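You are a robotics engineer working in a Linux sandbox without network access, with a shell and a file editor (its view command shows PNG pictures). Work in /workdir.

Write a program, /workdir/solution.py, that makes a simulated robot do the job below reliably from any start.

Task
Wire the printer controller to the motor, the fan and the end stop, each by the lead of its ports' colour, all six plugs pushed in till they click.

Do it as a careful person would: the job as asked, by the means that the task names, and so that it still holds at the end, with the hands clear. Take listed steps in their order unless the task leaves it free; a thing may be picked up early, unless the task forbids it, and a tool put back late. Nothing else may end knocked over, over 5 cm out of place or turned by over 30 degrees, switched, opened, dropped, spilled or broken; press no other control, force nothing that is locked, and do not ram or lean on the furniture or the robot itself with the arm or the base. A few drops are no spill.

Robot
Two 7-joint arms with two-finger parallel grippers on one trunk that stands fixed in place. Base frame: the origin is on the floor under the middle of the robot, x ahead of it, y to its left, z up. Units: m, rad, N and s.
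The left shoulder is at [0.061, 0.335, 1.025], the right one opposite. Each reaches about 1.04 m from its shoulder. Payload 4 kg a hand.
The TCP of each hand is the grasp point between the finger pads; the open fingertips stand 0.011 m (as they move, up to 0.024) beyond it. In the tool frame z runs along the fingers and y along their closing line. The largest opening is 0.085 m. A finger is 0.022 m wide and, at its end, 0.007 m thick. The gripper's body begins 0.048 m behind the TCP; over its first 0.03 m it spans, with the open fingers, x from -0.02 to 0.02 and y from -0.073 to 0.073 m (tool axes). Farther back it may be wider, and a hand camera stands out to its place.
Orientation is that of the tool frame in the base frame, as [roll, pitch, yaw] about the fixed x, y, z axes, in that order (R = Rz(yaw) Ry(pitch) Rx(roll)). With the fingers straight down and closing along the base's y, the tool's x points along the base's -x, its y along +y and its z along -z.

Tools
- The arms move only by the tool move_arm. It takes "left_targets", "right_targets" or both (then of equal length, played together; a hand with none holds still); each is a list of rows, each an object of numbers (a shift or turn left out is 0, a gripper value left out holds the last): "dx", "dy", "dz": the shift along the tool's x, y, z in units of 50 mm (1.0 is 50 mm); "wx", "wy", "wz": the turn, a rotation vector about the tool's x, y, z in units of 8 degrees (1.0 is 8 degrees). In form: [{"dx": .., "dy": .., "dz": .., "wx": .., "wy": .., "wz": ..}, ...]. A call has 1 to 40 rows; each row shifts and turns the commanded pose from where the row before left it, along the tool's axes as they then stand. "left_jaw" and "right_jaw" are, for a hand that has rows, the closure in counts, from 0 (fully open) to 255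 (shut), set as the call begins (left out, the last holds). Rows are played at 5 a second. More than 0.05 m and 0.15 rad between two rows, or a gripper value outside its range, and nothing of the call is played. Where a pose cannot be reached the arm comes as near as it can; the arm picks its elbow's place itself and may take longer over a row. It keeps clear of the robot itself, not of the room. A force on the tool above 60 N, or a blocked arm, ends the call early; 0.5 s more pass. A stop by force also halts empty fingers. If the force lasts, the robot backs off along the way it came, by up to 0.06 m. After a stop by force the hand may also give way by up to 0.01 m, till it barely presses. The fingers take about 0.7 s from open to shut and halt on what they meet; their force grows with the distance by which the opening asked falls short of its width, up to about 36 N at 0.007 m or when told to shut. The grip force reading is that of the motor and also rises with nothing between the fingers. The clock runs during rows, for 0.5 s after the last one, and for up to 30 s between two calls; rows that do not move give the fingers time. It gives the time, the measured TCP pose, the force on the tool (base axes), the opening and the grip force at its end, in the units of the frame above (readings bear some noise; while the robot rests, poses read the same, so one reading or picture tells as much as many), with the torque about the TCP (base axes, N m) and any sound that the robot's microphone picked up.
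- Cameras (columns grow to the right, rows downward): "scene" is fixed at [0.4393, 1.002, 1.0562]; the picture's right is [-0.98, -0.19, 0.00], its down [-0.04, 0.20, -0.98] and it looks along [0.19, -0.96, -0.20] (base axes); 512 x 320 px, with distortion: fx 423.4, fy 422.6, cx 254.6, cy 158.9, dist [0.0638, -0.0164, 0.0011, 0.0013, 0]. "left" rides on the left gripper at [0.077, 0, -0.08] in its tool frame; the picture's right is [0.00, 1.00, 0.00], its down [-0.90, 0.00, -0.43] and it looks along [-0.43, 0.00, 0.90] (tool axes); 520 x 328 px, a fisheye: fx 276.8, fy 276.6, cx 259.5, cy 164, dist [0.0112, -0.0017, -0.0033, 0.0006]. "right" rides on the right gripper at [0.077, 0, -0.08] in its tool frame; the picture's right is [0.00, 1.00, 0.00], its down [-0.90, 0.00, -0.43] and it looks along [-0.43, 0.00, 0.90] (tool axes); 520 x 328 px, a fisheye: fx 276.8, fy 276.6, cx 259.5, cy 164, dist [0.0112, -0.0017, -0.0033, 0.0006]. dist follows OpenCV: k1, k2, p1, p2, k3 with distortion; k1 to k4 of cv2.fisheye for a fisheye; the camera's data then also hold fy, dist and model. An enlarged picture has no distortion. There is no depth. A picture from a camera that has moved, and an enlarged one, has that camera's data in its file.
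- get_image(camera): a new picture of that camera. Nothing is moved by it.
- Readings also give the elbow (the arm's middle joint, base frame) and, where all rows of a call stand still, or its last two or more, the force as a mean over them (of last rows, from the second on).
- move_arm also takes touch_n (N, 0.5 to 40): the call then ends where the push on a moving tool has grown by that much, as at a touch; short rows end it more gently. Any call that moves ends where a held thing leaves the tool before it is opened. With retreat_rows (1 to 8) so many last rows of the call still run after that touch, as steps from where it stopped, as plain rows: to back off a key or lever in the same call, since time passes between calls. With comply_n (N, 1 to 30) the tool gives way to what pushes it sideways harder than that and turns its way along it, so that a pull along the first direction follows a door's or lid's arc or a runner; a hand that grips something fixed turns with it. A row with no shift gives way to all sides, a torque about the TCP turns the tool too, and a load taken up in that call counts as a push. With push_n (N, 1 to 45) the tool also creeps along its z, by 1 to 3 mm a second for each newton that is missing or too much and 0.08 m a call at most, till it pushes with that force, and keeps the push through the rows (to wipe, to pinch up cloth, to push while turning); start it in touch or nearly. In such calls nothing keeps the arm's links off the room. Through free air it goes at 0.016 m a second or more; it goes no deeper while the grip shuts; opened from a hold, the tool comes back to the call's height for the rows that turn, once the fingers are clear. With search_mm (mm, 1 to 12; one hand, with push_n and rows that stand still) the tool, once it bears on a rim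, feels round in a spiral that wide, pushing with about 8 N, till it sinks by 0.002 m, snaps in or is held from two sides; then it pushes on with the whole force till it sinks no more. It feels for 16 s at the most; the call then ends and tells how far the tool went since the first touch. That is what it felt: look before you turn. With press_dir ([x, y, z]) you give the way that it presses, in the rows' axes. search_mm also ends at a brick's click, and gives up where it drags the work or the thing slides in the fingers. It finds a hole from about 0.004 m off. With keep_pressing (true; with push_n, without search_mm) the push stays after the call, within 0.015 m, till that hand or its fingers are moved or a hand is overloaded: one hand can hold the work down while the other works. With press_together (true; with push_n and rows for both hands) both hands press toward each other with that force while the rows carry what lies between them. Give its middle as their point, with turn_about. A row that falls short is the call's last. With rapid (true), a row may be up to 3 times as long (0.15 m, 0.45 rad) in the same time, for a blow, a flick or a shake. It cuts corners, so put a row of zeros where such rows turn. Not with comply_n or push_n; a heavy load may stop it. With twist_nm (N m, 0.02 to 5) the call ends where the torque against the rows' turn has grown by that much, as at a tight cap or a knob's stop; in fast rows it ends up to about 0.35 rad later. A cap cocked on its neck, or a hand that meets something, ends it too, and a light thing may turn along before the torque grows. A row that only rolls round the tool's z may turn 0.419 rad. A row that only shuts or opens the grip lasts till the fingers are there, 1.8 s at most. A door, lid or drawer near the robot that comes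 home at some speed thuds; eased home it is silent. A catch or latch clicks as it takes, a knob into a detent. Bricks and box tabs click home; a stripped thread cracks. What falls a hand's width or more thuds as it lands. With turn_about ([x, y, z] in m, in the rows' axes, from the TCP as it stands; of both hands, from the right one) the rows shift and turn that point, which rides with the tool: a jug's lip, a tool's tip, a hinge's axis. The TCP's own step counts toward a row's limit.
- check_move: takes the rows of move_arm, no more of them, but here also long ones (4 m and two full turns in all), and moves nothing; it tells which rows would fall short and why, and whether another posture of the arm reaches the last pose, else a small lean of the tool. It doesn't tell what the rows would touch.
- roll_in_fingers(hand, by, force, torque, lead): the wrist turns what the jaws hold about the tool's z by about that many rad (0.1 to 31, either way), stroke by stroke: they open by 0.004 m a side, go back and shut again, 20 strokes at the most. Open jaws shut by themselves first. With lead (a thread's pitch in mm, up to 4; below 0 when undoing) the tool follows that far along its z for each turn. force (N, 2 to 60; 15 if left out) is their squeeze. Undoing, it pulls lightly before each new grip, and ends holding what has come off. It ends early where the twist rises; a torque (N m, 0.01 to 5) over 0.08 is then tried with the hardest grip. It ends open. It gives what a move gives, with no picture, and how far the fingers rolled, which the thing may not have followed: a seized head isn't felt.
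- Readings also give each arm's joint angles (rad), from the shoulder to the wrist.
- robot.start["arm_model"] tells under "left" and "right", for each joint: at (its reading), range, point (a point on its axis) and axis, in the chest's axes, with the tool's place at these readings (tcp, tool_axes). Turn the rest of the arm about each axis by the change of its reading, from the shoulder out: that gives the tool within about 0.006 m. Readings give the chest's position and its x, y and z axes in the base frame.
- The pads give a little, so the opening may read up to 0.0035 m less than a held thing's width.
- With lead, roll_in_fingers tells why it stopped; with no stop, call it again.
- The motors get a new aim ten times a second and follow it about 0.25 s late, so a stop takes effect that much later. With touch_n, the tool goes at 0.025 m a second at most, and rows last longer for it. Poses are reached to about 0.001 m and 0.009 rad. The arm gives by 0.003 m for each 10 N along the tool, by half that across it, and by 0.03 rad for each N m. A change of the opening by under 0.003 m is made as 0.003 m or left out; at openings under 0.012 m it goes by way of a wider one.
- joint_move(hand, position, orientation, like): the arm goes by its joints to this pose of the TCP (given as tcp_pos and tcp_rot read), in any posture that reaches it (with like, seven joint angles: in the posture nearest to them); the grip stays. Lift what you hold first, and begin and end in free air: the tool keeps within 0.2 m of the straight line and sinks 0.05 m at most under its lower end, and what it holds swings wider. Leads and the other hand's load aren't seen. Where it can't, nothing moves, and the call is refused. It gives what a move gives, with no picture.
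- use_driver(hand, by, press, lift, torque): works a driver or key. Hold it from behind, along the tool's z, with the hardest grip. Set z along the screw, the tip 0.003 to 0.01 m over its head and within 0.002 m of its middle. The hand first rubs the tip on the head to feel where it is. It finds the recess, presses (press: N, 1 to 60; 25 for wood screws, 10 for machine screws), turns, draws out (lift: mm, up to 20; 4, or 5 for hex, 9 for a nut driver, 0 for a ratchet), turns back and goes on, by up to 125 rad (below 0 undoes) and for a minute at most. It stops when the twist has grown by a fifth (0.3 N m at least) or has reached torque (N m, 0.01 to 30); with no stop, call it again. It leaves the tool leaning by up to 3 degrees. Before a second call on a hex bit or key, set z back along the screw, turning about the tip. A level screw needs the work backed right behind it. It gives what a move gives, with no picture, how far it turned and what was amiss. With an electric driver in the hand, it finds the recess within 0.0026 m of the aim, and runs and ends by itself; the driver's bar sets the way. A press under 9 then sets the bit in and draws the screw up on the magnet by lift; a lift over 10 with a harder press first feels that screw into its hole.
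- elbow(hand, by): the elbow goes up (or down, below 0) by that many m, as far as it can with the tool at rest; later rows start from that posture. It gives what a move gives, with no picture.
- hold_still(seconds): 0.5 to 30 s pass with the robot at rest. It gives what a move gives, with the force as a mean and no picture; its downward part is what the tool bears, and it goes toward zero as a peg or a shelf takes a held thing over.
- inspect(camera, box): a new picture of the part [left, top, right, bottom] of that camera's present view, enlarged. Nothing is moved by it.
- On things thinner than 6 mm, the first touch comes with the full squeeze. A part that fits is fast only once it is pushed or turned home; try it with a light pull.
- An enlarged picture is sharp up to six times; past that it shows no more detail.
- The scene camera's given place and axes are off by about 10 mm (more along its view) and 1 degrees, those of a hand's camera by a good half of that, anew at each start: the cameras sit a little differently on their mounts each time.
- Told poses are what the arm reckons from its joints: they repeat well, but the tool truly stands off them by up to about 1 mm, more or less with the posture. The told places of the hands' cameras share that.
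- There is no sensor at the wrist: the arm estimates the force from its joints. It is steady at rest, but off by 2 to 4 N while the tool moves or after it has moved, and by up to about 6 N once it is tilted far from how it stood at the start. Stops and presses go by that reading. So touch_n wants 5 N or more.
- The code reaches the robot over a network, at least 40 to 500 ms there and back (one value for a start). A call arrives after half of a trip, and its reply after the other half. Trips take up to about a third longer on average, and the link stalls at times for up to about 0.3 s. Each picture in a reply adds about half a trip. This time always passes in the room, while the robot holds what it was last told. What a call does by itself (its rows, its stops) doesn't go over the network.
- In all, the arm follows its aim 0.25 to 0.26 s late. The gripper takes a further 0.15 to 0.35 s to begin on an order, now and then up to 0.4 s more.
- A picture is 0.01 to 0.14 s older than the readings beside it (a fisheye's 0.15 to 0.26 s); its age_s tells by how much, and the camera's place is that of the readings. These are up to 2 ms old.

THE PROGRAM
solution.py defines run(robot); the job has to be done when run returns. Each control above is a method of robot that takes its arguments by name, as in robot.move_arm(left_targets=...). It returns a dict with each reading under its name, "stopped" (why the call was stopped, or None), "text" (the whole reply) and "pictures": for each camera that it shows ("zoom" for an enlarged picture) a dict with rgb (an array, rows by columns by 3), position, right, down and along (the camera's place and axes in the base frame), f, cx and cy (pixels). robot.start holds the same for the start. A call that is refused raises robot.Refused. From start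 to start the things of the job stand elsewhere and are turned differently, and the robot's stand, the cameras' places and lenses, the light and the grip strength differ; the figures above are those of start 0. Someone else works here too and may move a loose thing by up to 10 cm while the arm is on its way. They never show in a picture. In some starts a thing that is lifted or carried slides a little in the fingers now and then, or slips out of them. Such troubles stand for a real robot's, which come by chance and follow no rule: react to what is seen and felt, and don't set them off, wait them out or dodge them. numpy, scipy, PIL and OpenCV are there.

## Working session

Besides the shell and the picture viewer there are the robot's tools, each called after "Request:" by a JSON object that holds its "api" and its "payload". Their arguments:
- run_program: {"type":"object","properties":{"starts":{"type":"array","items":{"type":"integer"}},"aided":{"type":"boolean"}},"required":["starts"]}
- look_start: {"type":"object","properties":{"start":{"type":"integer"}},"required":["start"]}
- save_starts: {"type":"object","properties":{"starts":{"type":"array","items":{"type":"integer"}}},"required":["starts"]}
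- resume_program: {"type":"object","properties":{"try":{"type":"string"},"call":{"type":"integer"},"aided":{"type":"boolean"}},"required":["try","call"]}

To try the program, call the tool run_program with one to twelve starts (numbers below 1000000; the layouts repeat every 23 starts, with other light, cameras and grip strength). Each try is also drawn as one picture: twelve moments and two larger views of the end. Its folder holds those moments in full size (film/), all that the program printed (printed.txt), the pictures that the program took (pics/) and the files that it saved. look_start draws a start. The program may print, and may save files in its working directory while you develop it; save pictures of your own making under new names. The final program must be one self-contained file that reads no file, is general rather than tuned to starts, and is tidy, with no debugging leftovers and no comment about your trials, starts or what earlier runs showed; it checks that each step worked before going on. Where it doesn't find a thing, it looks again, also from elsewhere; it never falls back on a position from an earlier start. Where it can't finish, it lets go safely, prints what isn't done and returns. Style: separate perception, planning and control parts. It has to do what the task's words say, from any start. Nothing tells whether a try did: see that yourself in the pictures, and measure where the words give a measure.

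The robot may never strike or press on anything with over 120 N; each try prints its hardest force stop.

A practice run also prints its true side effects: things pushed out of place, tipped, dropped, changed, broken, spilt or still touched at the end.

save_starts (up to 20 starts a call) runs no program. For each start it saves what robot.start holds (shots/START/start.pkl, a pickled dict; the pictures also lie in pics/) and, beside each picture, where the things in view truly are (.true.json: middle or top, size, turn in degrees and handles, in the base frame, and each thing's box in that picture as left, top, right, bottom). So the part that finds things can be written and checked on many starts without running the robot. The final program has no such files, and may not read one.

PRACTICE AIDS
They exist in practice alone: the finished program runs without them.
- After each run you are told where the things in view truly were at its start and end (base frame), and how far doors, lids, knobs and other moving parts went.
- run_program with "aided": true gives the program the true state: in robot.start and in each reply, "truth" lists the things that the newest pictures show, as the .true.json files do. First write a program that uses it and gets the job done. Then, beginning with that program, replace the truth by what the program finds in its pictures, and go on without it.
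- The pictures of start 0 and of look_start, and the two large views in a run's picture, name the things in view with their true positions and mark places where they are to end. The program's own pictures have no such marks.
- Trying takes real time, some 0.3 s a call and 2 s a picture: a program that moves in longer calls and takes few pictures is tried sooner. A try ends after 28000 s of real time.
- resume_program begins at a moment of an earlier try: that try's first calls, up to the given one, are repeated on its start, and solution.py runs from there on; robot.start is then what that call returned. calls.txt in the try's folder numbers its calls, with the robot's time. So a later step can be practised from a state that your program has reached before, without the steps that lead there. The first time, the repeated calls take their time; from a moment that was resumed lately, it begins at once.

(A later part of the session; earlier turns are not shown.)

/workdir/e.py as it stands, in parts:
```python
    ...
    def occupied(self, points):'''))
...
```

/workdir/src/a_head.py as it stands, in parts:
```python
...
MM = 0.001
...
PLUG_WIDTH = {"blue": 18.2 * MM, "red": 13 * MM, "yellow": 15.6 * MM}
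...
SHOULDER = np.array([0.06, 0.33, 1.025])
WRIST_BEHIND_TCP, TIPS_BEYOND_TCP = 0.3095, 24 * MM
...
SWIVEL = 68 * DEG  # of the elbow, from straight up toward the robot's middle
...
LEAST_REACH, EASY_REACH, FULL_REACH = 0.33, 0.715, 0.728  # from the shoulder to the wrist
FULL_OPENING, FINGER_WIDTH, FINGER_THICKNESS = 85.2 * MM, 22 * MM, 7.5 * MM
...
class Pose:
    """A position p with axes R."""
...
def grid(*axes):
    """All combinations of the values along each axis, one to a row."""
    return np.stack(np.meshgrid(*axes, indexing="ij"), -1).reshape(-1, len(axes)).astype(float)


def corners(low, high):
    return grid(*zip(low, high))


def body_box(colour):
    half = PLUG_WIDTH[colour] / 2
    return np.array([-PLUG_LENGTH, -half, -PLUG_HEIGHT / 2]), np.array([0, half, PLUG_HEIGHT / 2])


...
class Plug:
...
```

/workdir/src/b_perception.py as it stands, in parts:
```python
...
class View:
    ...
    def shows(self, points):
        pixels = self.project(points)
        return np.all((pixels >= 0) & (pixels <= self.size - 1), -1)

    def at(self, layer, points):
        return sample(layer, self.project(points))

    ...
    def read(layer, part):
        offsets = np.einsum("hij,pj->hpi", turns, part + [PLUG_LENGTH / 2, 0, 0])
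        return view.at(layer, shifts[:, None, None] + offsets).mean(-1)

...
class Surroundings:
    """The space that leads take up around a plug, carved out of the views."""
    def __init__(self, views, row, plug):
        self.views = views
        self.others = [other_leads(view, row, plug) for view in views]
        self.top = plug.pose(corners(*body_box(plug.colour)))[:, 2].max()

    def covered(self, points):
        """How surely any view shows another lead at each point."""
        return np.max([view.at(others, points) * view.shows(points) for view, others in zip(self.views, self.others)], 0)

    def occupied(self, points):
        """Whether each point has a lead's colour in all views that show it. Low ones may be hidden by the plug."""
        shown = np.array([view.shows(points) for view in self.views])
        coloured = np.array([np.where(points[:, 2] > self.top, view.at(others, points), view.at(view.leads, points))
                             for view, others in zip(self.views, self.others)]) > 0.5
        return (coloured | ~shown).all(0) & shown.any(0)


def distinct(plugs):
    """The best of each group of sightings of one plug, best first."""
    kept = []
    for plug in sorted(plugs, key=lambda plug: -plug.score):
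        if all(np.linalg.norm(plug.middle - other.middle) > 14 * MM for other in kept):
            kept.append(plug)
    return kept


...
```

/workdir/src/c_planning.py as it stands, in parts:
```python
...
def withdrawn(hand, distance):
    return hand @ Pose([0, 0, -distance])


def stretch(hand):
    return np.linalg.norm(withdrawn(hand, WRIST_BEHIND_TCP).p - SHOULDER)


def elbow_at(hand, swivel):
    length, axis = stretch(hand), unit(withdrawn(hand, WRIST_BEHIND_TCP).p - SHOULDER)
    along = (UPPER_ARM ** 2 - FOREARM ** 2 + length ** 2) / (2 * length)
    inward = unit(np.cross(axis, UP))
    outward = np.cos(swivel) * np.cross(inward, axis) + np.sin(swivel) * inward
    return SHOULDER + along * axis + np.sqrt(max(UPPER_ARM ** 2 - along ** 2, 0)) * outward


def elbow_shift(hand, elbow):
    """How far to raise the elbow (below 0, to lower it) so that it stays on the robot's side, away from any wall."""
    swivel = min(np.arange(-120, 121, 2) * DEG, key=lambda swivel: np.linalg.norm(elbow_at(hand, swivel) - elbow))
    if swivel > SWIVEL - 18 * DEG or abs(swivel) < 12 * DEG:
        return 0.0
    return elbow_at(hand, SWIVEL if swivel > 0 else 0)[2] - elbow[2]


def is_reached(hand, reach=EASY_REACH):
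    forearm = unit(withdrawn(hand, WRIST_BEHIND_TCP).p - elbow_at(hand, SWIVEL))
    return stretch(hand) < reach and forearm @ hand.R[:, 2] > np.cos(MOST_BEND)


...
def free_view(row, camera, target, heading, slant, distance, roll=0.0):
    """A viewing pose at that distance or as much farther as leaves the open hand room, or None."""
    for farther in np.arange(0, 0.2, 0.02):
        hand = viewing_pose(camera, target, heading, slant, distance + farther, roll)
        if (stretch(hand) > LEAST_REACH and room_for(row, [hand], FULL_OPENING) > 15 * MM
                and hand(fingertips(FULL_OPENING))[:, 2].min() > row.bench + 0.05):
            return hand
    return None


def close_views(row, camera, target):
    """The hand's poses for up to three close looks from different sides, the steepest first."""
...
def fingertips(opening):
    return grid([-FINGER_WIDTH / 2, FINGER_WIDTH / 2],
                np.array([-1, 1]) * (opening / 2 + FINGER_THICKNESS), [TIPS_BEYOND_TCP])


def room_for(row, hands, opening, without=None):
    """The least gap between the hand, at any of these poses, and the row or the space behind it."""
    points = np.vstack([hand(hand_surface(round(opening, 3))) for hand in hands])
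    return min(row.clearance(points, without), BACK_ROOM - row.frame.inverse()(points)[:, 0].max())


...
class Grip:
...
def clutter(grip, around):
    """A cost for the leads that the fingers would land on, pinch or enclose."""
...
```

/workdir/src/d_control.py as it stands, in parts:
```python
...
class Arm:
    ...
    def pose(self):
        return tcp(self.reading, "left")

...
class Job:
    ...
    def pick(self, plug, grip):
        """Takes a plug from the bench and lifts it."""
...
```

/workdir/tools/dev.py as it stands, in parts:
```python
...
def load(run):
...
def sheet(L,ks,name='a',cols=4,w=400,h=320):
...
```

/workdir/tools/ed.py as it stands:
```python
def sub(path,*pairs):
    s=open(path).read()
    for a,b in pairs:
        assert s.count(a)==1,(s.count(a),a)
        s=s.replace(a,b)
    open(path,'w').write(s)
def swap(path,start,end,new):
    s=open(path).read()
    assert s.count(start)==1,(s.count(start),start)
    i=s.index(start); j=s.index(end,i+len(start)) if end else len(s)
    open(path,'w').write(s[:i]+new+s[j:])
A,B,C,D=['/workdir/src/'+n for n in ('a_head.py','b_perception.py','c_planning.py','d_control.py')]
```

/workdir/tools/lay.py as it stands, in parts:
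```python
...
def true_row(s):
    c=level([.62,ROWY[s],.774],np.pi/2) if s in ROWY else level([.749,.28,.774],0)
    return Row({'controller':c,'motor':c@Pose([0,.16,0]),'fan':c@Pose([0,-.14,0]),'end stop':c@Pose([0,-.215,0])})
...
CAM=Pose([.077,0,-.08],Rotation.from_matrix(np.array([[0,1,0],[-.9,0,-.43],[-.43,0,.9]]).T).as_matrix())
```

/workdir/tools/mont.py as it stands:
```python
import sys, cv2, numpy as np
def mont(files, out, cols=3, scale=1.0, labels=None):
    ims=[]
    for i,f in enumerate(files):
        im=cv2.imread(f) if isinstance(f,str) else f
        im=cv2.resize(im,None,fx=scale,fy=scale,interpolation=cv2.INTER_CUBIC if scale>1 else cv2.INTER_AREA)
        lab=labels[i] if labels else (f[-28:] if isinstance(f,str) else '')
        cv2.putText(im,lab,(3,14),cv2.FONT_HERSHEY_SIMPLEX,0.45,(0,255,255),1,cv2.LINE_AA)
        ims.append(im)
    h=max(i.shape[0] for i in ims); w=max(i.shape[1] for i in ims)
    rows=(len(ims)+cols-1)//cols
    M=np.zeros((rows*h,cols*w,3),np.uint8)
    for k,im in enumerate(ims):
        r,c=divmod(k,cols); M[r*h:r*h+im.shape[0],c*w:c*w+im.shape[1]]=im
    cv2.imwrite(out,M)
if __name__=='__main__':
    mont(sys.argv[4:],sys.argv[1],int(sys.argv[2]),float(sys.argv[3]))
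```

View /workdir/view/a.png

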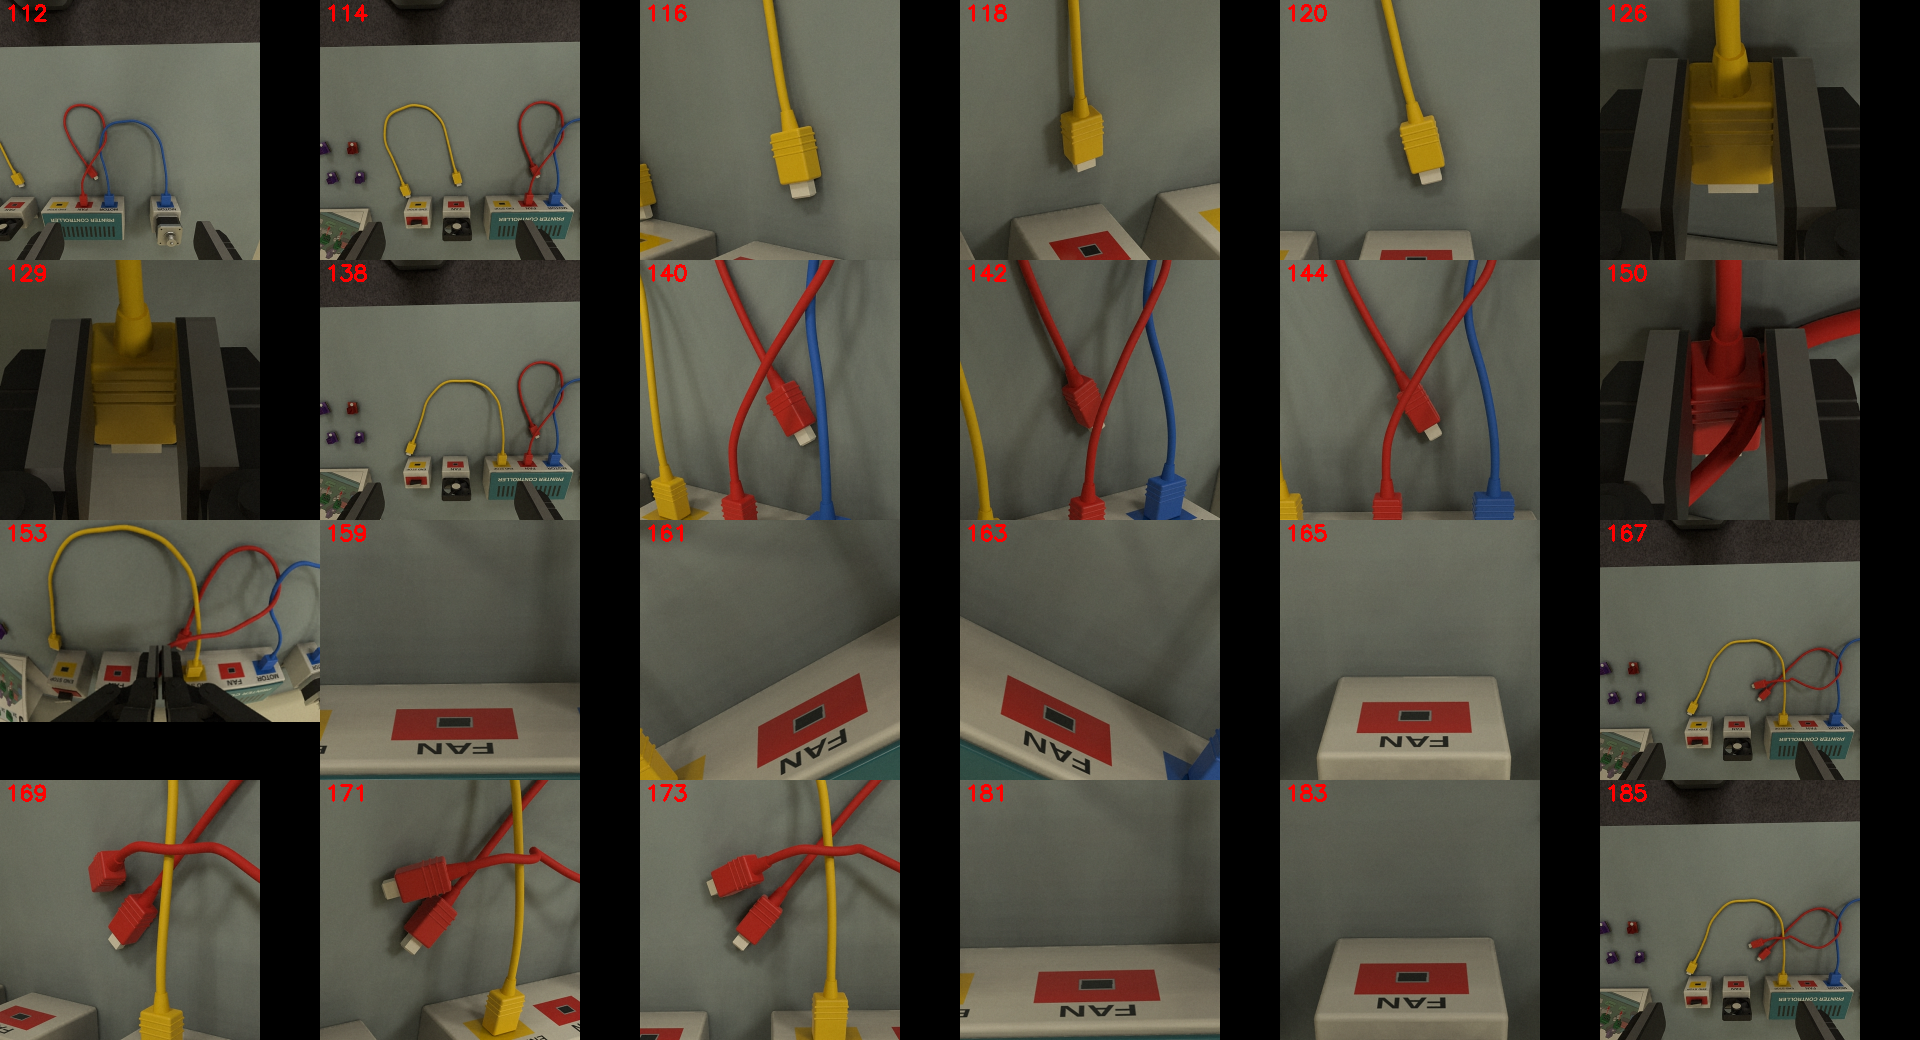

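```bash
cd /workdir && python3 -c "
exec(open('tools/dev.py').read())
L=load('017_start173')
sheet(L,[209,211,217,219,221,223,225,228],cols=4,w=480,h=400)"; grep -n -E 'survey|next_plug|locate_loose' runs/017_start173/out.txt | tail -12 | cut -c1-220; cat tools/lay.py | head -40; cat tools/t7.py
```

```text
699: > survey( )
708: < survey [Plug(red <[711.95 276.76 746.15] [ 0.  0. 15.]> s=0.72), Plug(yellow <[680.99 118.57 746.15] [  0.   0. -35.]> s=1.00)]
709: = next_plug() -> [Plug(red <[711.95 276.76 746.15] [ 0.  0. 15.]> s=0.72), fan/red] 0.5s
719:   = locate_loose() -> None 0.1s
731: > survey( )
756: < survey [Plug(red <[711.45 277.26 746.15] [ 0.  0. 15.]> s=0.64), Plug(yellow <[680.99 118.57 746.15] [  0.   0. -35.]> s=1.00)]
757: = next_plug() -> [Plug(red <[711.45 277.26 746.15] [ 0.  0. 15.]> s=0.64), fan/red] 0.3s
766:   = locate_loose() -> None 0.1s
778: > survey( )
803: < survey [Plug(red <[711.95 276.76 746.15] [ 0.  0. 15.]> s=0.66), Plug(yellow <[680.99 118.57 746.15] [  0.   0. -35.]> s=1.00)]
804: = next_plug() -> [Plug(red <[711.95 276.76 746.15] [ 0.  0. 15.]> s=0.66), fan/red] 0.5s
813:   = locate_loose() -> None 0.1s
exec(open('/workdir/tools/dev.py').read())
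import time
ROWY={1:.348,3:.348,5:.248,8:.298,9:.248,10:.348,13:.248,16:.248,17:.348,18:.248,19:.348,21:.248,22:.298}
def true_row(s):
    c=level([.62,ROWY[s],.774],np.pi/2) if s in ROWY else level([.749,.28,.774],0)
    return Row({'controller':c,'motor':c@Pose([0,.16,0]),'fan':c@Pose([0,-.14,0]),'end stop':c@Pose([0,-.215,0])})
def true_plugs(s):
    found=[]
    for f in glob.glob(f'/workdir/shots/{s}/pics/*.true.json'):
        for t in json.load(open(f))['things']:
            if t['name'].endswith('plug'):
                h=(t['yaw']+90)*DEG
                p=Plug(t['name'].split()[0],level([*t['centre'][:2],.7456],h)@Pose([12.3*MM,0,0]),1)
                if all(np.linalg.norm(p.pose.p-q.pose.p)>.003 for q in found): found.append(p)
    return sorted(found,key=lambda p:(p.colour,p.pose.p[0]))
CAM=Pose([.077,0,-.08],Rotation.from_matrix(np.array([[0,1,0],[-.9,0,-.43],[-.43,0,.9]]).T).as_matrix())
exec(open('/workdir/tools/lay.py').read())
for s in range(23):
    row=true_row(s); plugs=true_plugs(s); out=[]
    for p in plugs:
        port,cr=port_for(row,p,plugs); t=time.time(); g=plug_grip(row,p,port,None,[]); t=time.time()-t
        n=len(close_views(row,CAM,p.middle))
        if g is None or g.cost>0.5 or n<3: out.append(f"{p.colour[0]}({p.middle[0]:.2f},{p.middle[1]:.2f},{p.pose.heading/DEG:.0f}) v{n} "+('None' if g is None else f"b{g.style.back/MM:.0f} l{g.style.lean/DEG:.0f} r{g.style.roll/DEG:.0f} c{g.cost:.1f}")+f" {t:.1f}s")
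    print(s,' | '.join(out))
```

View /workdir/view/a.png

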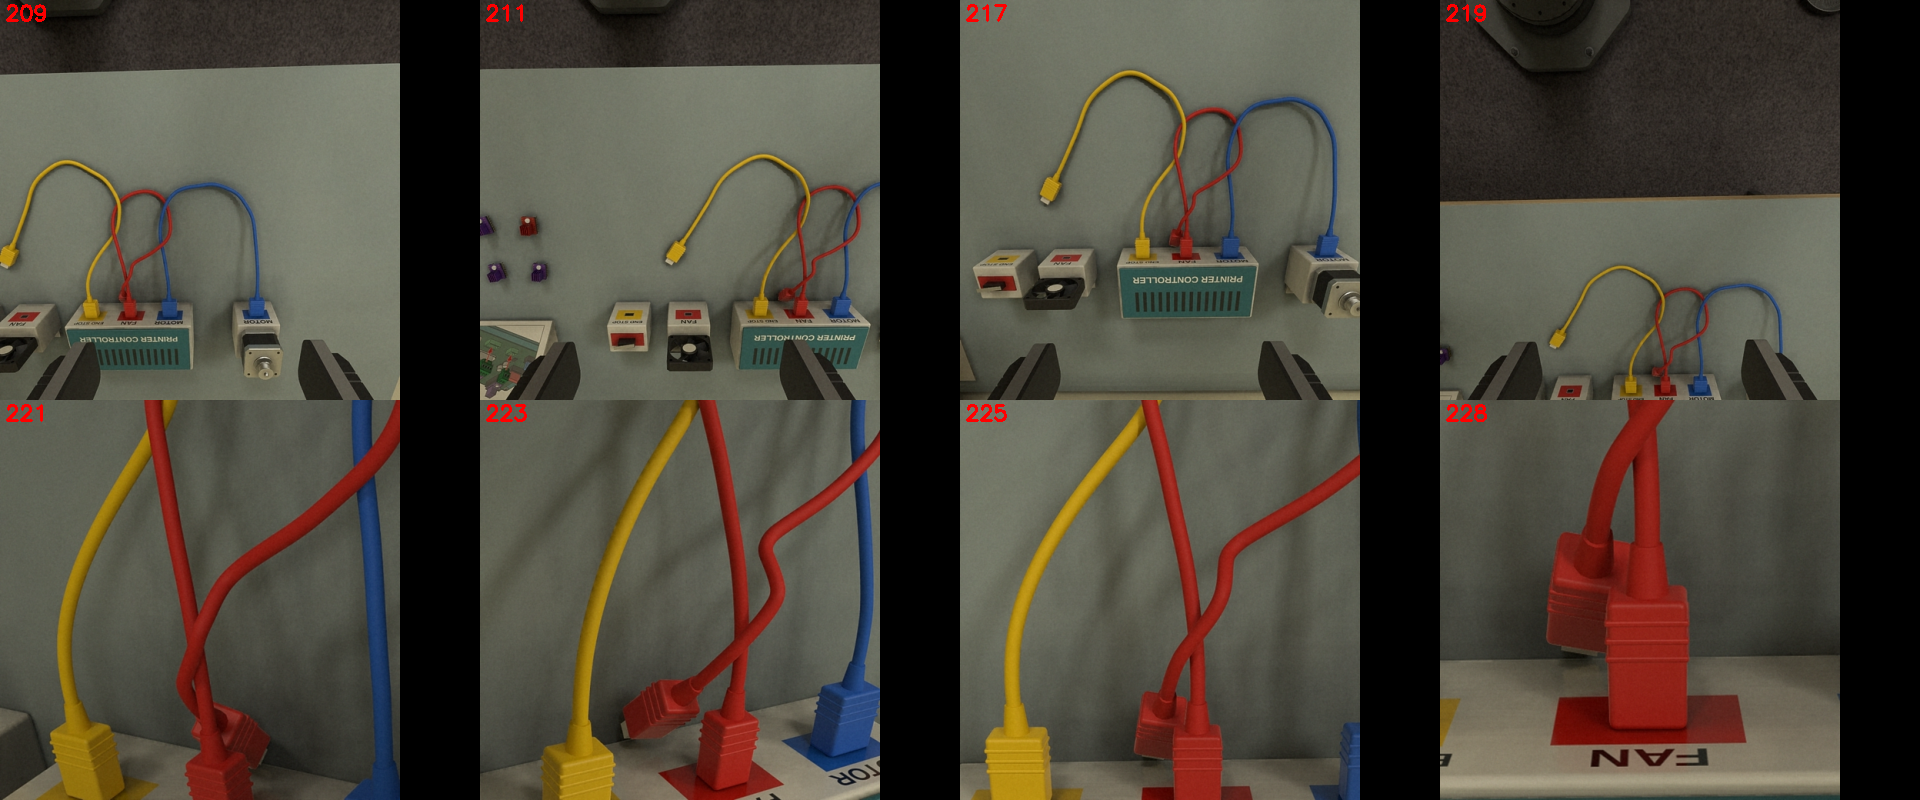

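```bash
cd /workdir && cat > tools/t8.py <<'EOF'
exec(open('/workdir/tools/dev.py').read())
import re
def parse_pose(s):
    nums=[float(x) for x in re.findall(r'-?\d+\.?\d*',s)]
    return Pose(np.array(nums[:3])/1000,Rotation.from_euler('xyz',nums[3:6],degrees=True).as_matrix())
def picks(d):
    lines=open(d+'/out.txt').read().split('\n'); views=[]
    for i,l in enumerate(lines):
        if l.startswith('> look_closely'): views=[]; inlook=True
        if l.startswith('< look_closely'): kept=list(views)
        m=re.match(r'\s*#(\d+) inspect',l)
        if m: views.append(int(m.group(1)))
        if l.startswith('> pick('):
            m=re.match(r'> pick\( Plug\((\w+) <(.*?)> s=.*Style\(back (\S+) lean (\S+) roll (\S+) gap (\S+) h (\d+)\) cost (\S+) stretch \S+ <(.*?)>',l)
            if not m: continue
            res=[]
            for k in lines[i+1:i+22]:
                if k.startswith('!'): res.append(k[:70]); break
                if k.startswith('> ') : break
                if 'left_jaw\': 255' in k: res.append('o'+re.search(r' o (\S+)',k).group(1))
                if '< look_in_hand' in k: res.append(re.search(r's=\S{4}',k).group(0))
            yield kept,Plug(m.group(1),parse_pose(m.group(2))),[float(x) for x in m.groups()[2:8]],parse_pose(m.group(9)),res
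if __name__=='__main__':
  for d in sorted(sum([glob.glob(f'/workdir/runs/{r}*') for r in sys.argv[1:]],[])):
    L=load(os.path.basename(d))
    for ks,plug,st,hand,res in picks(d):
        views=[L[k]['view'] for k in ks[::-1]]; row=L[ks[0]]['row']
        around=Surroundings(views,row,plug)
        w=PLUG_WIDTH[plug.colour]; op=w+2*st[3]*MM
        grip=Grip(None,hand,op,w,0)
        c=clutter(grip,around)
        along=np.linspace(-1,1,12)*FINGER_WIDTH/2; rise=np.arange(10,42,2)*MM
        cols=[]
        for ys in (-np.linspace(op/2,op/2+FINGER_THICKNESS,4),np.linspace(-w/2,w/2,5),np.linspace(op/2,op/2+FINGER_THICKNESS,4)):
            occ=around.occupied(hand(grid(along,ys,TIPS_BEYOND_TCP-rise))).reshape(len(along),len(ys),-1)
            cols.append((occ.any((0,2)).mean().round(2),int(occ.sum())))
        if c>0.02 or sum(x[1] for x in cols): print(os.path.basename(d),ks,plug.colour,st,f'clutter {c:.2f}',[(float(a),b) for a,b in cols],res)
EOF
python3 tools/t8.py 014 015 016 017; grep -n -B6 -A3 REFUSED runs/017_start52/out.txt | cut -c1-230; grep -c elbo runs/017_*/out.txt
```

```text
214- > look_closely( Plug(blue <[612.71 245.43 746.39] [  0.   0. -65.]> s=1.00) )
215-   #109 t267 move 35 {'left_jaw': 0} <[488.7 386.4 831.5] [-137.8   55.  -179.3]> F [-3.3, 2.7, 0.4] o 85.3 q [-1.5, 1.2, -0.9, 2.1, 2.3, -0.3, 2.1] e [0.1, 0.73, 1.16]
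216-   #110 inspect [206, 82, 310, 170]
217-   #111 t270 elbo 0 {'hand': 'left', 'by': 0.11353947095298289} <[488.7 386.3 831.9] [-137.9   55.  -179.4]> F [-2.8, 2.5, 0.4] o 85.3 q [-0.9, 0.9, -0.1, 2.2, 1.7, -1.0, 2.6] e [0.26, 0.6, 1.27]
218-   #112 t276 move 37 {'left_jaw': 0} <[533.6 322.  831.2] [138.4  66.2 117.2]> F [-2.9, 3.4, 0.8] o 85.3 q [-1.3, 2.2, -1.5, 2.5, 2.9, 1.1, 2.6] e [0.13, 0.67, 0.78] left hand out of reach, approached as far as the arm can: ro
219-   #113 inspect [129, 64, 275, 152]
220:   REFUSED elbow 0.4010286104531696 is not a number from -0.4 to 0.4
221- ! look_closely Refused('0.4010286104531696 is not a number from -0.4 to 0.4')
222- #115 t278 move 36 {'left_jaw': 0} <[534.5 324.5 830.8] [128.9  68.2 107.9]> F [-3.4, 3.7, 0.3] o 85.3 q [-1.4, 2.2, -1.4, 2.5, 3.0, 0.9, 2.6] e [0.1, 0.67, 0.78] left hand out of reach, approached as far as the arm can: row 2
runs/017_start100/out.txt:4
runs/017_start125/out.txt:1
runs/017_start149/out.txt:2
runs/017_start173/out.txt:4
runs/017_start198/out.txt:1
runs/017_start26/out.txt:1
runs/017_start52/out.txt:3
runs/017_start76/out.txt:1
```

```bash
cd /workdir && sed -i "s|lines=open(d+'/out.txt').read().split('\\\\n'); views=\[\]|lines=[l[1:] for l in open(d+'/out.txt').read().split('\\\\n')]; views=[]|" tools/t8.py && python3 tools/t8.py 015 016 017; cat > tools/t9.py <<'EOF'
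exec(open('/workdir/tools/lay.py').read())
for s in (0,1,5):
    row=true_row(s)
    print('layout',s)
    for x in np.arange(-0.26,0,0.04):
        out=[]
        for y in np.arange(-0.3,0.31,0.06):
            t=row.frame([x,y,0.005]); hs=close_views(row,CAM,t)
            out.append('/'.join(f"{np.degrees(np.arccos(-h.R[2,2])):.0f}" for h in hs).ljust(9))
        print(f"{x:.2f}",*out)
EOF
python3 tools/t9.py
```

```text
015_start1 [93, 95, 98] blue [16.5, 12.0, 0.0, 5.0, 1.0, 0.0] clutter 0.00 [(0.0, 0), (0.2, 1), (0.0, 0)] ['o18.0', 's=1.00']
015_start1 [120, 122, 125] red [16.5, 12.0, 0.0, 5.0, 1.0, 0.0] clutter 0.00 [(0.0, 0), (0.2, 1), (0.0, 0)] ['o12.7', 's=1.00']
015_start1 [147, 149, 151] blue [16.5, 12.0, 0.0, 5.0, 1.0, 0.0] clutter 0.00 [(0.0, 0), (1.0, 21), (0.0, 0)] ['o18.0']
015_start1 [171, 173, 175] red [16.5, 12.0, 0.0, 5.0, 1.0, 0.0] clutter 0.00 [(0.0, 0), (0.2, 1), (0.0, 0)] ['o12.7', 's=1.00']
015_start1 [196, 198, 200] yellow [16.5, 18.0, 0.0, 5.0, 1.0, 0.17] clutter 0.10 [(0.25, 15), (0.2, 1), (0.0, 0)] ['o15.6', 's=0.96']
015_start9 [88, 90, 92] red [16.5, 12.0, 0.0, 5.0, 1.0, 0.0] clutter 0.00 [(0.0, 0), (0.2, 1), (0.0, 0)] ['o12.8', 's=1.00']
015_start9 [132, 134, 137] blue [16.5, 12.0, 0.0, 5.0, 1.0, 0.0] clutter 0.00 [(0.0, 0), (0.2, 1), (0.0, 0)] ['o18.0', 's=0.66']
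015_start9 [158, 160, 163] blue [16.5, 12.0, 0.0, 5.0, 1.0, 0.0] clutter 0.00 [(0.0, 0), (0.2, 1), (0.0, 0)] ['o18.0', 's=0.63']
015_start9 [185, 187, 189] red [16.5, 12.0, 0.0, 5.0, 1.0, 0.0] clutter 0.00 [(0.0, 0), (0.2, 1), (0.0, 0)] ['o12.8', 's=0.70']
016_start0 [181, 184, 186] yellow [19.0, 25.0, 0.0, 5.0, 1.0, 1.55] clutter 1.08 [(0.0, 0), (0.2, 4), (0.0, 0)] ['o15.6', 's=0.94']
016_start13 [165, 167, 169] blue [16.5, 12.0, 0.0, 5.0, 1.0, 0.0] clutter 0.00 [(0.0, 0), (0.2, 1), (0.0, 0)] ['o18.1', 's=1.00']
016_start13 [233, 235, 237] blue [16.5, 12.0, 0.0, 5.0, 1.0, 0.0] clutter 0.00 [(0.0, 0), (0.2, 1), (0.0, 0)] ['o18.1', 's=1.00']
016_start13 [259, 261, 263] red [16.5, 18.0, 0.0, 5.0, 1.0, 0.31] clutter 0.24 [(0.0, 0), (0.4, 2), (0.5, 35)] ['o12.7', 's=1.00']
016_start13 [285, 287, 290] yellow [19.0, 18.0, 0.0, 5.0, 1.0, 0.66] clutter 0.44 [(0.0, 0), (0.2, 44), (0.0, 0)] ['o15.7', 's=0.60']
016_start17 [81, 83, 85] yellow [4.0, 12.0, 0.0, 5.0, 1.0, 2.25] clutter 0.00 [(0.0, 0), (1.0, 5), (0.25, 1)] ['o15.5', 's=0.88']
016_start17 [144, 146, 148] red [16.5, 12.0, 0.0, 5.0, 1.0, 0.0] clutter 0.00 [(0.0, 0), (0.4, 2), (0.0, 0)] ['o12.7', 's=1.00']
016_start17 [171, 173, 175] blue [16.5, 12.0, 0.0, 5.0, 1.0, 0.0] clutter 0.00 [(0.0, 0), (0.2, 1), (0.0, 0)] ['o18.0', 's=1.00']
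016_start17 [199, 201, 203] blue [22.0, 12.0, 0.0, 5.0, 1.0, 1.36] clutter 1.03 [(0.5, 22), (0.6, 35), (0.0, 0)] ['o18.0', 's=0.00']
016_start17 [227, 229, 231] red [16.5, 12.0, 0.0, 5.0, 1.0, 0.0] clutter 0.00 [(0.0, 0), (0.2, 1), (0.0, 0)] ['o12.7', 's=1.00']
016_start17 [253, 255, 258] yellow [16.5, 12.0, 0.0, 5.0, 1.0, 0.02] clutter 0.02 [(0.0, 0), (1.0, 112), (0.0, 0)] ['o15.5']
016_start5 [150, 152, 154] blue [16.5, 35.0, 0.0, 2.5, 1.0, 1.1] clutter 0.00 [(0.0, 0), (0.2, 1), (0.0, 0)] ['o18.1', 's=1.00']
016_start5 [207, 209, 211] blue [16.5, 12.0, 0.0, 5.0, 1.0, 0.0] clutter 0.00 [(0.0, 0), (0.2, 1), (0.0, 0)] ['o18.1', 's=1.00']
016_start5 [233, 235, 237] blue [16.5, 12.0, 0.0, 5.0, 1.0, 0.0] clutter 0.00 [(0.0, 0), (0.2, 1), (0.0, 0)] ['o18.1', 's=1.00']
016_start5 [259, 261, 263] red [16.5, 12.0, 0.0, 5.0, 1.0, 0.0] clutter 0.00 [(0.0, 0), (0.2, 1), (0.0, 0)] ['o12.7', 's=1.00']
016_start5 [285, 287, 289] yellow [19.0, 6.0, 0.0, 5.0, 4.0, 2.55] clutter 1.77 [(0.0, 0), (0.0, 0), (0.0, 0)] ['o15.5', 's=1.00']
017_start100 [143, 145, 148] blue [16.5, 12.0, 0.0, 5.0, 1.0, 1.28] clutter 1.33 [(0.0, 0), (0.8, 10), (1.0, 8)] ['o18.0', 's=0.47']
017_start100 [203, 205, 207] red [22.0, 6.0, 0.0, 5.0, 1.0, 2.1] clutter 1.70 [(0.25, 1), (1.0, 115), (1.0, 7)] ['o12.7']
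017_start125 [35, 37, 39] yellow [16.5, -20.0, -8.0, 2.5, 0.0, 3.09] clutter 0.15 [(0.0, 0), (0.2, 1), (0.0, 0)] ['o16.3']
017_start125 [94, 96, 98] blue [16.5, 12.0, 0.0, 5.0, 1.0, 0.0] clutter 0.00 [(0.0, 0), (0.2, 1), (0.0, 0)] ['o17.9', 's=1.00']
017_start125 [122, 124, 126] blue [16.5, 12.0, 0.0, 5.0, 1.0, 0.0] clutter 0.00 [(0.0, 0), (0.2, 1), (0.0, 0)] ['o17.9', 's=1.00']
017_start125 [147, 149, 151] red [16.5, 12.0, 0.0, 5.0, 1.0, 0.0] clutter 0.00 [(0.0, 0), (0.2, 1), (0.0, 0)] ['o12.8', 's=1.00']
017_start125 [175, 177, 179] red [16.5, 12.0, 0.0, 5.0, 1.0, 0.0] clutter 0.00 [(0.0, 0), (0.4, 2), (0.0, 0)] ['o12.8', 's=1.00']
017_start173 [140, 142, 144] red [16.5, 18.0, 0.0, 5.0, 1.0, 0.48] clutter 0.25 [(0.25, 1), (0.2, 1), (0.0, 0)] ['o13.3', 's=0.20', "! pick Setback('the red lead did not come up freely')"]
017_start173 [169, 171, 173] red [16.5, 6.0, 0.0, 2.5, 1.0, 0.89] clutter 0.57 [(0.75, 12), (0.0, 0), (0.0, 0)] ["! pick Setback('the fingers came down on something')"]
017_start173 [187, 189, 191] red [16.5, 12.0, 0.0, 2.5, 1.0, 1.5] clutter 0.05 [(0.0, 0), (0.0, 0), (0.0, 0)] ['o12.9', 's=1.00']
017_start198 [40, 42, 44] red [16.5, 12.0, 0.0, 5.0, 1.0, 0.0] clutter 0.00 [(0.0, 0), (0.2, 1), (0.0, 0)] ['o12.9', 's=1.00']
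017_start198 [68, 70, 72] blue [16.5, 12.0, 0.0, 5.0, 1.0, 0.0] clutter 0.00 [(0.0, 0), (0.2, 1), (0.0, 0)] ['o17.9', 's=1.00']
017_start198 [139, 141, 143] red [16.5, 12.0, 0.0, 5.0, 1.0, 0.0] clutter 0.00 [(0.0, 0), (0.2, 1), (0.0, 0)] ['o12.9', 's=1.00']
017_start198 [197, 199, 201] yellow [16.5, 12.0, 0.0, 5.0, 1.0, 0.0] clutter 0.00 [(0.0, 0), (0.2, 1), (0.0, 0)] ['o15.6', 's=1.00']
017_start26 [141, 143, 145] blue [16.5, 12.0, 0.0, 5.0, 1.0, 0.0] clutter 0.00 [(0.0, 0), (0.2, 1), (0.0, 0)] ['o18.0', 's=1.00']
017_start26 [166, 168, 170] red [-2.0, 6.0, -20.0, 2.5, 0.0, 5.73] clutter 0.13 [(0.5, 16), (0.0, 0), (0.25, 1)] ['o0.0', "! pick Setback('the fingers did not close on the red plug alone')"]
017_start26 [186, 188, 190] red [16.5, 12.0, 0.0, 2.5, 1.0, 0.59] clutter 0.34 [(0.25, 5), (0.2, 1), (0.25, 3)] ['o12.7', 's=1.00']
017_start76 [62, 64, 66] red [16.5, 12.0, 0.0, 5.0, 1.0, 0.0] clutter 0.00 [(0.0, 0), (0.2, 1), (0.0, 0)] ['o12.7', 's=1.00']
017_start76 [140, 142, 144] yellow [16.5, 12.0, 0.0, 5.0, 1.0, 0.0] clutter 0.00 [(0.0, 0), (0.2, 1), (0.0, 0)] ['o15.5', 's=1.00']
layout 0
-0.26 5/25/35   5/30/35   5/34/35   5/35/29   5/35/29   5/35/66   5/35/62   5/35/57   5/35/33   5/35/30   5/35/28  
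-0.22 5/24/35   5/28/35   5/32/35   5/35/30   5/35/69   5/35/66   5/35/62   5/35/57   5/35/34   5/35/31   5/35/29  
-0.18 5/24/35   5/27/35   5/30/35   5/34/36   5/35/69   5/35/65   5/35/61   5/35/58   5/35/34   5/35/31   5/35/29  
-0.14 3/25/35   5/27/35   5/30/35   5/32/35   5/34/37   5/35/65   5/35/61   5/35/36   5/35/34   5/35/32   5/35/30  
-0.10 4/26/35   2/28/35   4/29/35   5/31/35   5/33/36   5/34/36   5/35/36   5/35/35   5/35/33   5/35/32   5/35/30  
-0.06 8/28/35   4/29/35   2/30/35   2/31/35   4/33/35   5/34/36   5/35/35   5/35/34   5/35/33   3/35/32   2/35/31  
-0.02 12/31/36  9/31/36   6/31/36   4/32/36   1/33/36   1/34/38   0/35/38   0/35/35   1/36/34   2/36/33   5/36/32  
layout 1
-0.26 29/44     22/38     14/35/33  8/35/30   5/35/28   5/35/28   5/35/30   5/35/30   5/25/30   5/27/30   5/30/30  
-0.22 28/44     21/38     13/35/33  7/35/30   5/35/29   5/35/29   5/35/30   5/30/21   5/24/30   5/28/30   5/31/30  
-0.18 27/43     20/37     13/35/33  6/35/30   5/35/29   5/35/30   5/30/19   5/30/23   5/25/30   5/28/30   5/32/30  
-0.14 26/43     18/37     12/35/33  6/35/30   5/35/29   5/35/30   5/30/21   5/30/25   5/25/30   5/29/30   5/34/30  
-0.10 26/43     18/37     12/35/33  6/35/30   5/35/30   5/35/30   5/30/23   5/30/27   5/26/30   5/31/30   5/35/30  
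-0.06 26/42     18/37     11/35/33  5/35/30   5/35/30   5/35/30   5/30/24   5/22/30   5/27/30   5/31/30   5/34/30  
-0.02 24/43     18/37     11/35/33  6/35/31   5/35/30   5/30/29   5/30/25   5/23/30   5/24/30   5/27/30   5/27/30  
layout 5
-0.26 33/47     25/40     19/35/34  12/35/30  6/35/27   5/35/26   5/35/26   5/25/35   5/26/35   5/28/35   5/30/35  
-0.22 31/46     24/39     16/35/34  10/35/30  5/35/27   5/35/27   5/35/28   5/24/35   5/26/35   5/27/35   5/30/35  
-0.18 30/45     22/39     15/35/33  9/35/30   5/35/28   5/35/28   5/35/30   5/35/30   5/25/35   5/27/35   5/29/35  
-0.14 29/44     21/38     14/35/33  7/35/30   5/35/28   5/35/29   5/35/30   5/30/20   5/25/30   5/27/30   5/30/30  
-0.10 27/43     20/38     13/35/33  6/35/30   5/35/29   5/35/30   5/30/18   5/30/22   5/25/30   5/28/30   5/32/30  
-0.06 26/43     19/37     12/35/33  6/35/30   5/35/29   5/35/30   5/30/20   5/30/24   5/25/30   5/29/30   5/31/30  
-0.02 25/43     18/37     12/35/33  6/35/30   5/35/30   5/35/30   5/30/22   5/22/30   5/23/30   5/25/30   5/24/30  
```

```bash
cd /workdir && cp -r src /tmp/src_017 && cat > /tmp/e.py <<'EOF'
exec(open('/workdir/tools/ed.py').read())
sub(C,('''        if (stretch(hand) > LEAST_REACH and room_for(row, [hand], FULL_OPENING) > 15 * MM
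                and hand(fingertips(FULL_OPENING))[:, 2].min() > row.bench + 0.05):''',
'''        if (withdrawn(hand, WRIST_BEHIND_TCP).p[0] - SHOULDER[0] > LEAST_REACH and is_reached(hand)
                and room_for(row, [hand], FULL_OPENING) > 15 * MM
                and hand(fingertips(FULL_OPENING))[:, 2].min() > row.bench + 0.05):'''),
('''    return elbow_at(hand, SWIVEL if swivel > 0 else 0)[2] - elbow[2]''','''    return np.clip(elbow_at(hand, SWIVEL if swivel > 0 else 0)[2] - elbow[2], -0.35, 0.35)'''))
swap(B,'    def occupied(self, points):','def distinct(plugs):','''    def occupied(self, points):
        """Whether each point has a lead's colour in all views that show it, and not the plug's own in all."""
        shown = np.array([view.shows(points) for view in self.views])
        coloured = np.array([view.at(view.leads, points) > 0.5 for view in self.views])
        return (coloured | ~shown).all(0) & (self.covered(points) > 0.5)


''')
sub(B,('''        self.top = plug.pose(corners(*body_box(plug.colour)))[:, 2].max()
''',''))
EOF
python3 /tmp/e.py; python3 tools/t9.py; python3 tools/t8.py 015 016 017
```

```text
layout 0
-0.26 5/25/35   5/30/35   5/34/35   5/35      5/35      5/35      5/35      5/35      5/35/33   5/35/30   5/35/28  
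-0.22 5/24/35   5/28/35   5/32/35   5/35/29   5/35/29   5/35/29   5/35/29   5/35/29   5/35/34   5/35/31   5/35/29  
-0.18 5/24/35   5/27/35   5/30/35   5/34/36   5/35/29   5/35/29   5/35/29   5/35/29   5/35/34   5/35/31   5/35/29  
-0.14 3/25/35   5/27/35   5/30/35   5/32/35   5/34/37   5/35/30   5/35/30   5/35/36   5/35/34   5/35/32   5/35/30  
-0.10 4/26/35   2/28/35   4/29/35   5/31/35   5/33/36   5/34/36   5/35/36   5/35/35   5/35/33   5/35/32   5/35/30  
-0.06 8/28/35   4/29/35   2/30/35   2/31/35   4/33/35   5/34/36   5/35/35   5/35/34   5/35/33   3/35/32   2/35/31  
-0.02 12/31/36  9/31/36   6/31/36   4/32/36   1/33/36   1/34/38   0/35/38   0/35/35   1/36/34   2/36/33   5/36/32  
layout 1
-0.26 29/44     22/38     14/35/33  8/35/30   5/35/28   5/35/28   5/30/29   5/30/19   5/25/30   5/27/30   30/29    
-0.22 28/44     21/38     13/35/33  7/35/30   5/35/29   5/35/29   5/30/17   5/30/21   5/24/30   5/28/30   31/29    
-0.18 27/43     20/37     13/35/33  6/35/30   5/35/29   5/35/30   5/30/19   5/30/23   5/25/30   5/28/30   32/29    
-0.14 26/43     18/37     12/35/33  6/35/30   5/35/29   5/35/30   5/30/21   5/30/25   5/25/30   5/29/30   34/29    
-0.10 26/43     18/37     12/35/33  6/35/30   5/35/30   5/35/30   5/30/23   5/30/27   5/26/30   5/31/30   35/29    
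-0.06 26/42     18/37     11/35/33  5/35/30   5/35/30   5/30/29   5/30/24   5/22/30   5/27/30   5/31/30   34/29    
-0.02 24/43     18/37     11/35/33  6/35/31   5/35/30   5/30/29   5/30/25   5/23/30   5/24/30   5/27/30   27/29    
layout 5
-0.26 33/47     25/40     19/35/34  12/35/30  6/35/27   5/35/26   5/26      5/25/28   5/26/30   5/28/30   30/24    
-0.22 31/46     24/39     16/35/34  10/35/30  5/35/27   5/35/27   5/28/29   5/24/30   5/26/30   5/27/30   30/26    
-0.18 30/45     22/39     15/35/33  9/35/30   5/35/28   5/35/28   5/30/29   5/30/18   5/25/30   5/27/30   29/29    
-0.14 29/44     21/38     14/35/33  7/35/30   5/35/28   5/35/29   5/30/29   5/30/20   5/25/30   5/27/30   30/29    
-0.10 27/43     20/38     13/35/33  6/35/30   5/35/29   5/35/30   5/30/18   5/30/22   5/25/30   5/28/30   32/29    
-0.06 26/43     19/37     12/35/33  6/35/30   5/35/29   5/30/29   5/30/20   5/30/24   5/25/30   5/29/30   31/29    
-0.02 25/43     18/37     12/35/33  6/35/30   5/35/30   5/30/29   5/30/22   5/22/30   5/23/30   5/25/30   24/29    
015_start1 [147, 149, 151] blue [16.5, 12.0, 0.0, 5.0, 1.0, 0.0] clutter 0.02 [(0.0, 0), (0.6, 4), (0.0, 0)] ['o18.0']
015_start1 [196, 198, 200] yellow [16.5, 18.0, 0.0, 5.0, 1.0, 0.17] clutter 0.10 [(0.25, 15), (0.0, 0), (0.0, 0)] ['o15.6', 's=0.96']
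016_start0 [181, 184, 186] yellow [19.0, 25.0, 0.0, 5.0, 1.0, 1.55] clutter 2.00 [(0.0, 0), (0.6, 30), (0.0, 0)] ['o15.6', 's=0.94']
016_start13 [259, 261, 263] red [16.5, 18.0, 0.0, 5.0, 1.0, 0.31] clutter 0.24 [(0.0, 0), (0.0, 0), (0.5, 35)] ['o12.7', 's=1.00']
016_start13 [285, 287, 290] yellow [19.0, 18.0, 0.0, 5.0, 1.0, 0.66] clutter 0.69 [(0.0, 0), (0.6, 95), (0.0, 0)] ['o15.7', 's=0.60']
016_start17 [81, 83, 85] yellow [4.0, 12.0, 0.0, 5.0, 1.0, 2.25] clutter 0.00 [(0.0, 0), (0.0, 0), (0.25, 1)] ['o15.5', 's=0.88']
016_start17 [199, 201, 203] blue [22.0, 12.0, 0.0, 5.0, 1.0, 1.36] clutter 1.74 [(0.5, 24), (0.6, 84), (0.0, 0)] ['o18.0', 's=0.00']
016_start5 [285, 287, 289] yellow [19.0, 6.0, 0.0, 5.0, 4.0, 2.55] clutter 4.65 [(0.0, 0), (0.2, 1), (0.5, 78)] ['o15.5', 's=1.00']
017_start100 [143, 145, 148] blue [16.5, 12.0, 0.0, 5.0, 1.0, 1.28] clutter 1.42 [(0.0, 0), (0.8, 24), (1.0, 9)] ['o18.0', 's=0.47']
017_start100 [203, 205, 207] red [22.0, 6.0, 0.0, 5.0, 1.0, 2.1] clutter 1.23 [(0.25, 1), (1.0, 17), (1.0, 7)] ['o12.7']
017_start173 [140, 142, 144] red [16.5, 18.0, 0.0, 5.0, 1.0, 0.48] clutter 1.23 [(0.5, 10), (1.0, 57), (1.0, 24)] ['o13.3', 's=0.20', "! pick Setback('the red lead did not come up freely')"]
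017_start173 [169, 171, 173] red [16.5, 6.0, 0.0, 2.5, 1.0, 0.89] clutter 1.60 [(0.75, 113), (0.0, 0), (0.0, 0)] ["! pick Setback('the fingers came down on something')"]
017_start173 [187, 189, 191] red [16.5, 12.0, 0.0, 2.5, 1.0, 1.5] clutter 0.08 [(0.25, 3), (0.0, 0), (0.0, 0)] ['o12.9', 's=1.00']
017_start26 [166, 168, 170] red [-2.0, 6.0, -20.0, 2.5, 0.0, 5.73] clutter 0.95 [(1.0, 52), (0.4, 10), (0.25, 1)] ['o0.0', "! pick Setback('the fingers did not close on the red plug alone')"]
017_start26 [186, 188, 190] red [16.5, 12.0, 0.0, 2.5, 1.0, 0.59] clutter 1.99 [(0.25, 5), (0.6, 34), (1.0, 58)] ['o12.7', 's=1.00']
017_start52 [62, 64, 66] yellow [16.5, 12.0, 0.0, 5.0, 1.0, 0.0] clutter 0.00 [(0.0, 0), (0.2, 3), (0.0, 0)] ['o15.6', 's=1.00']
```

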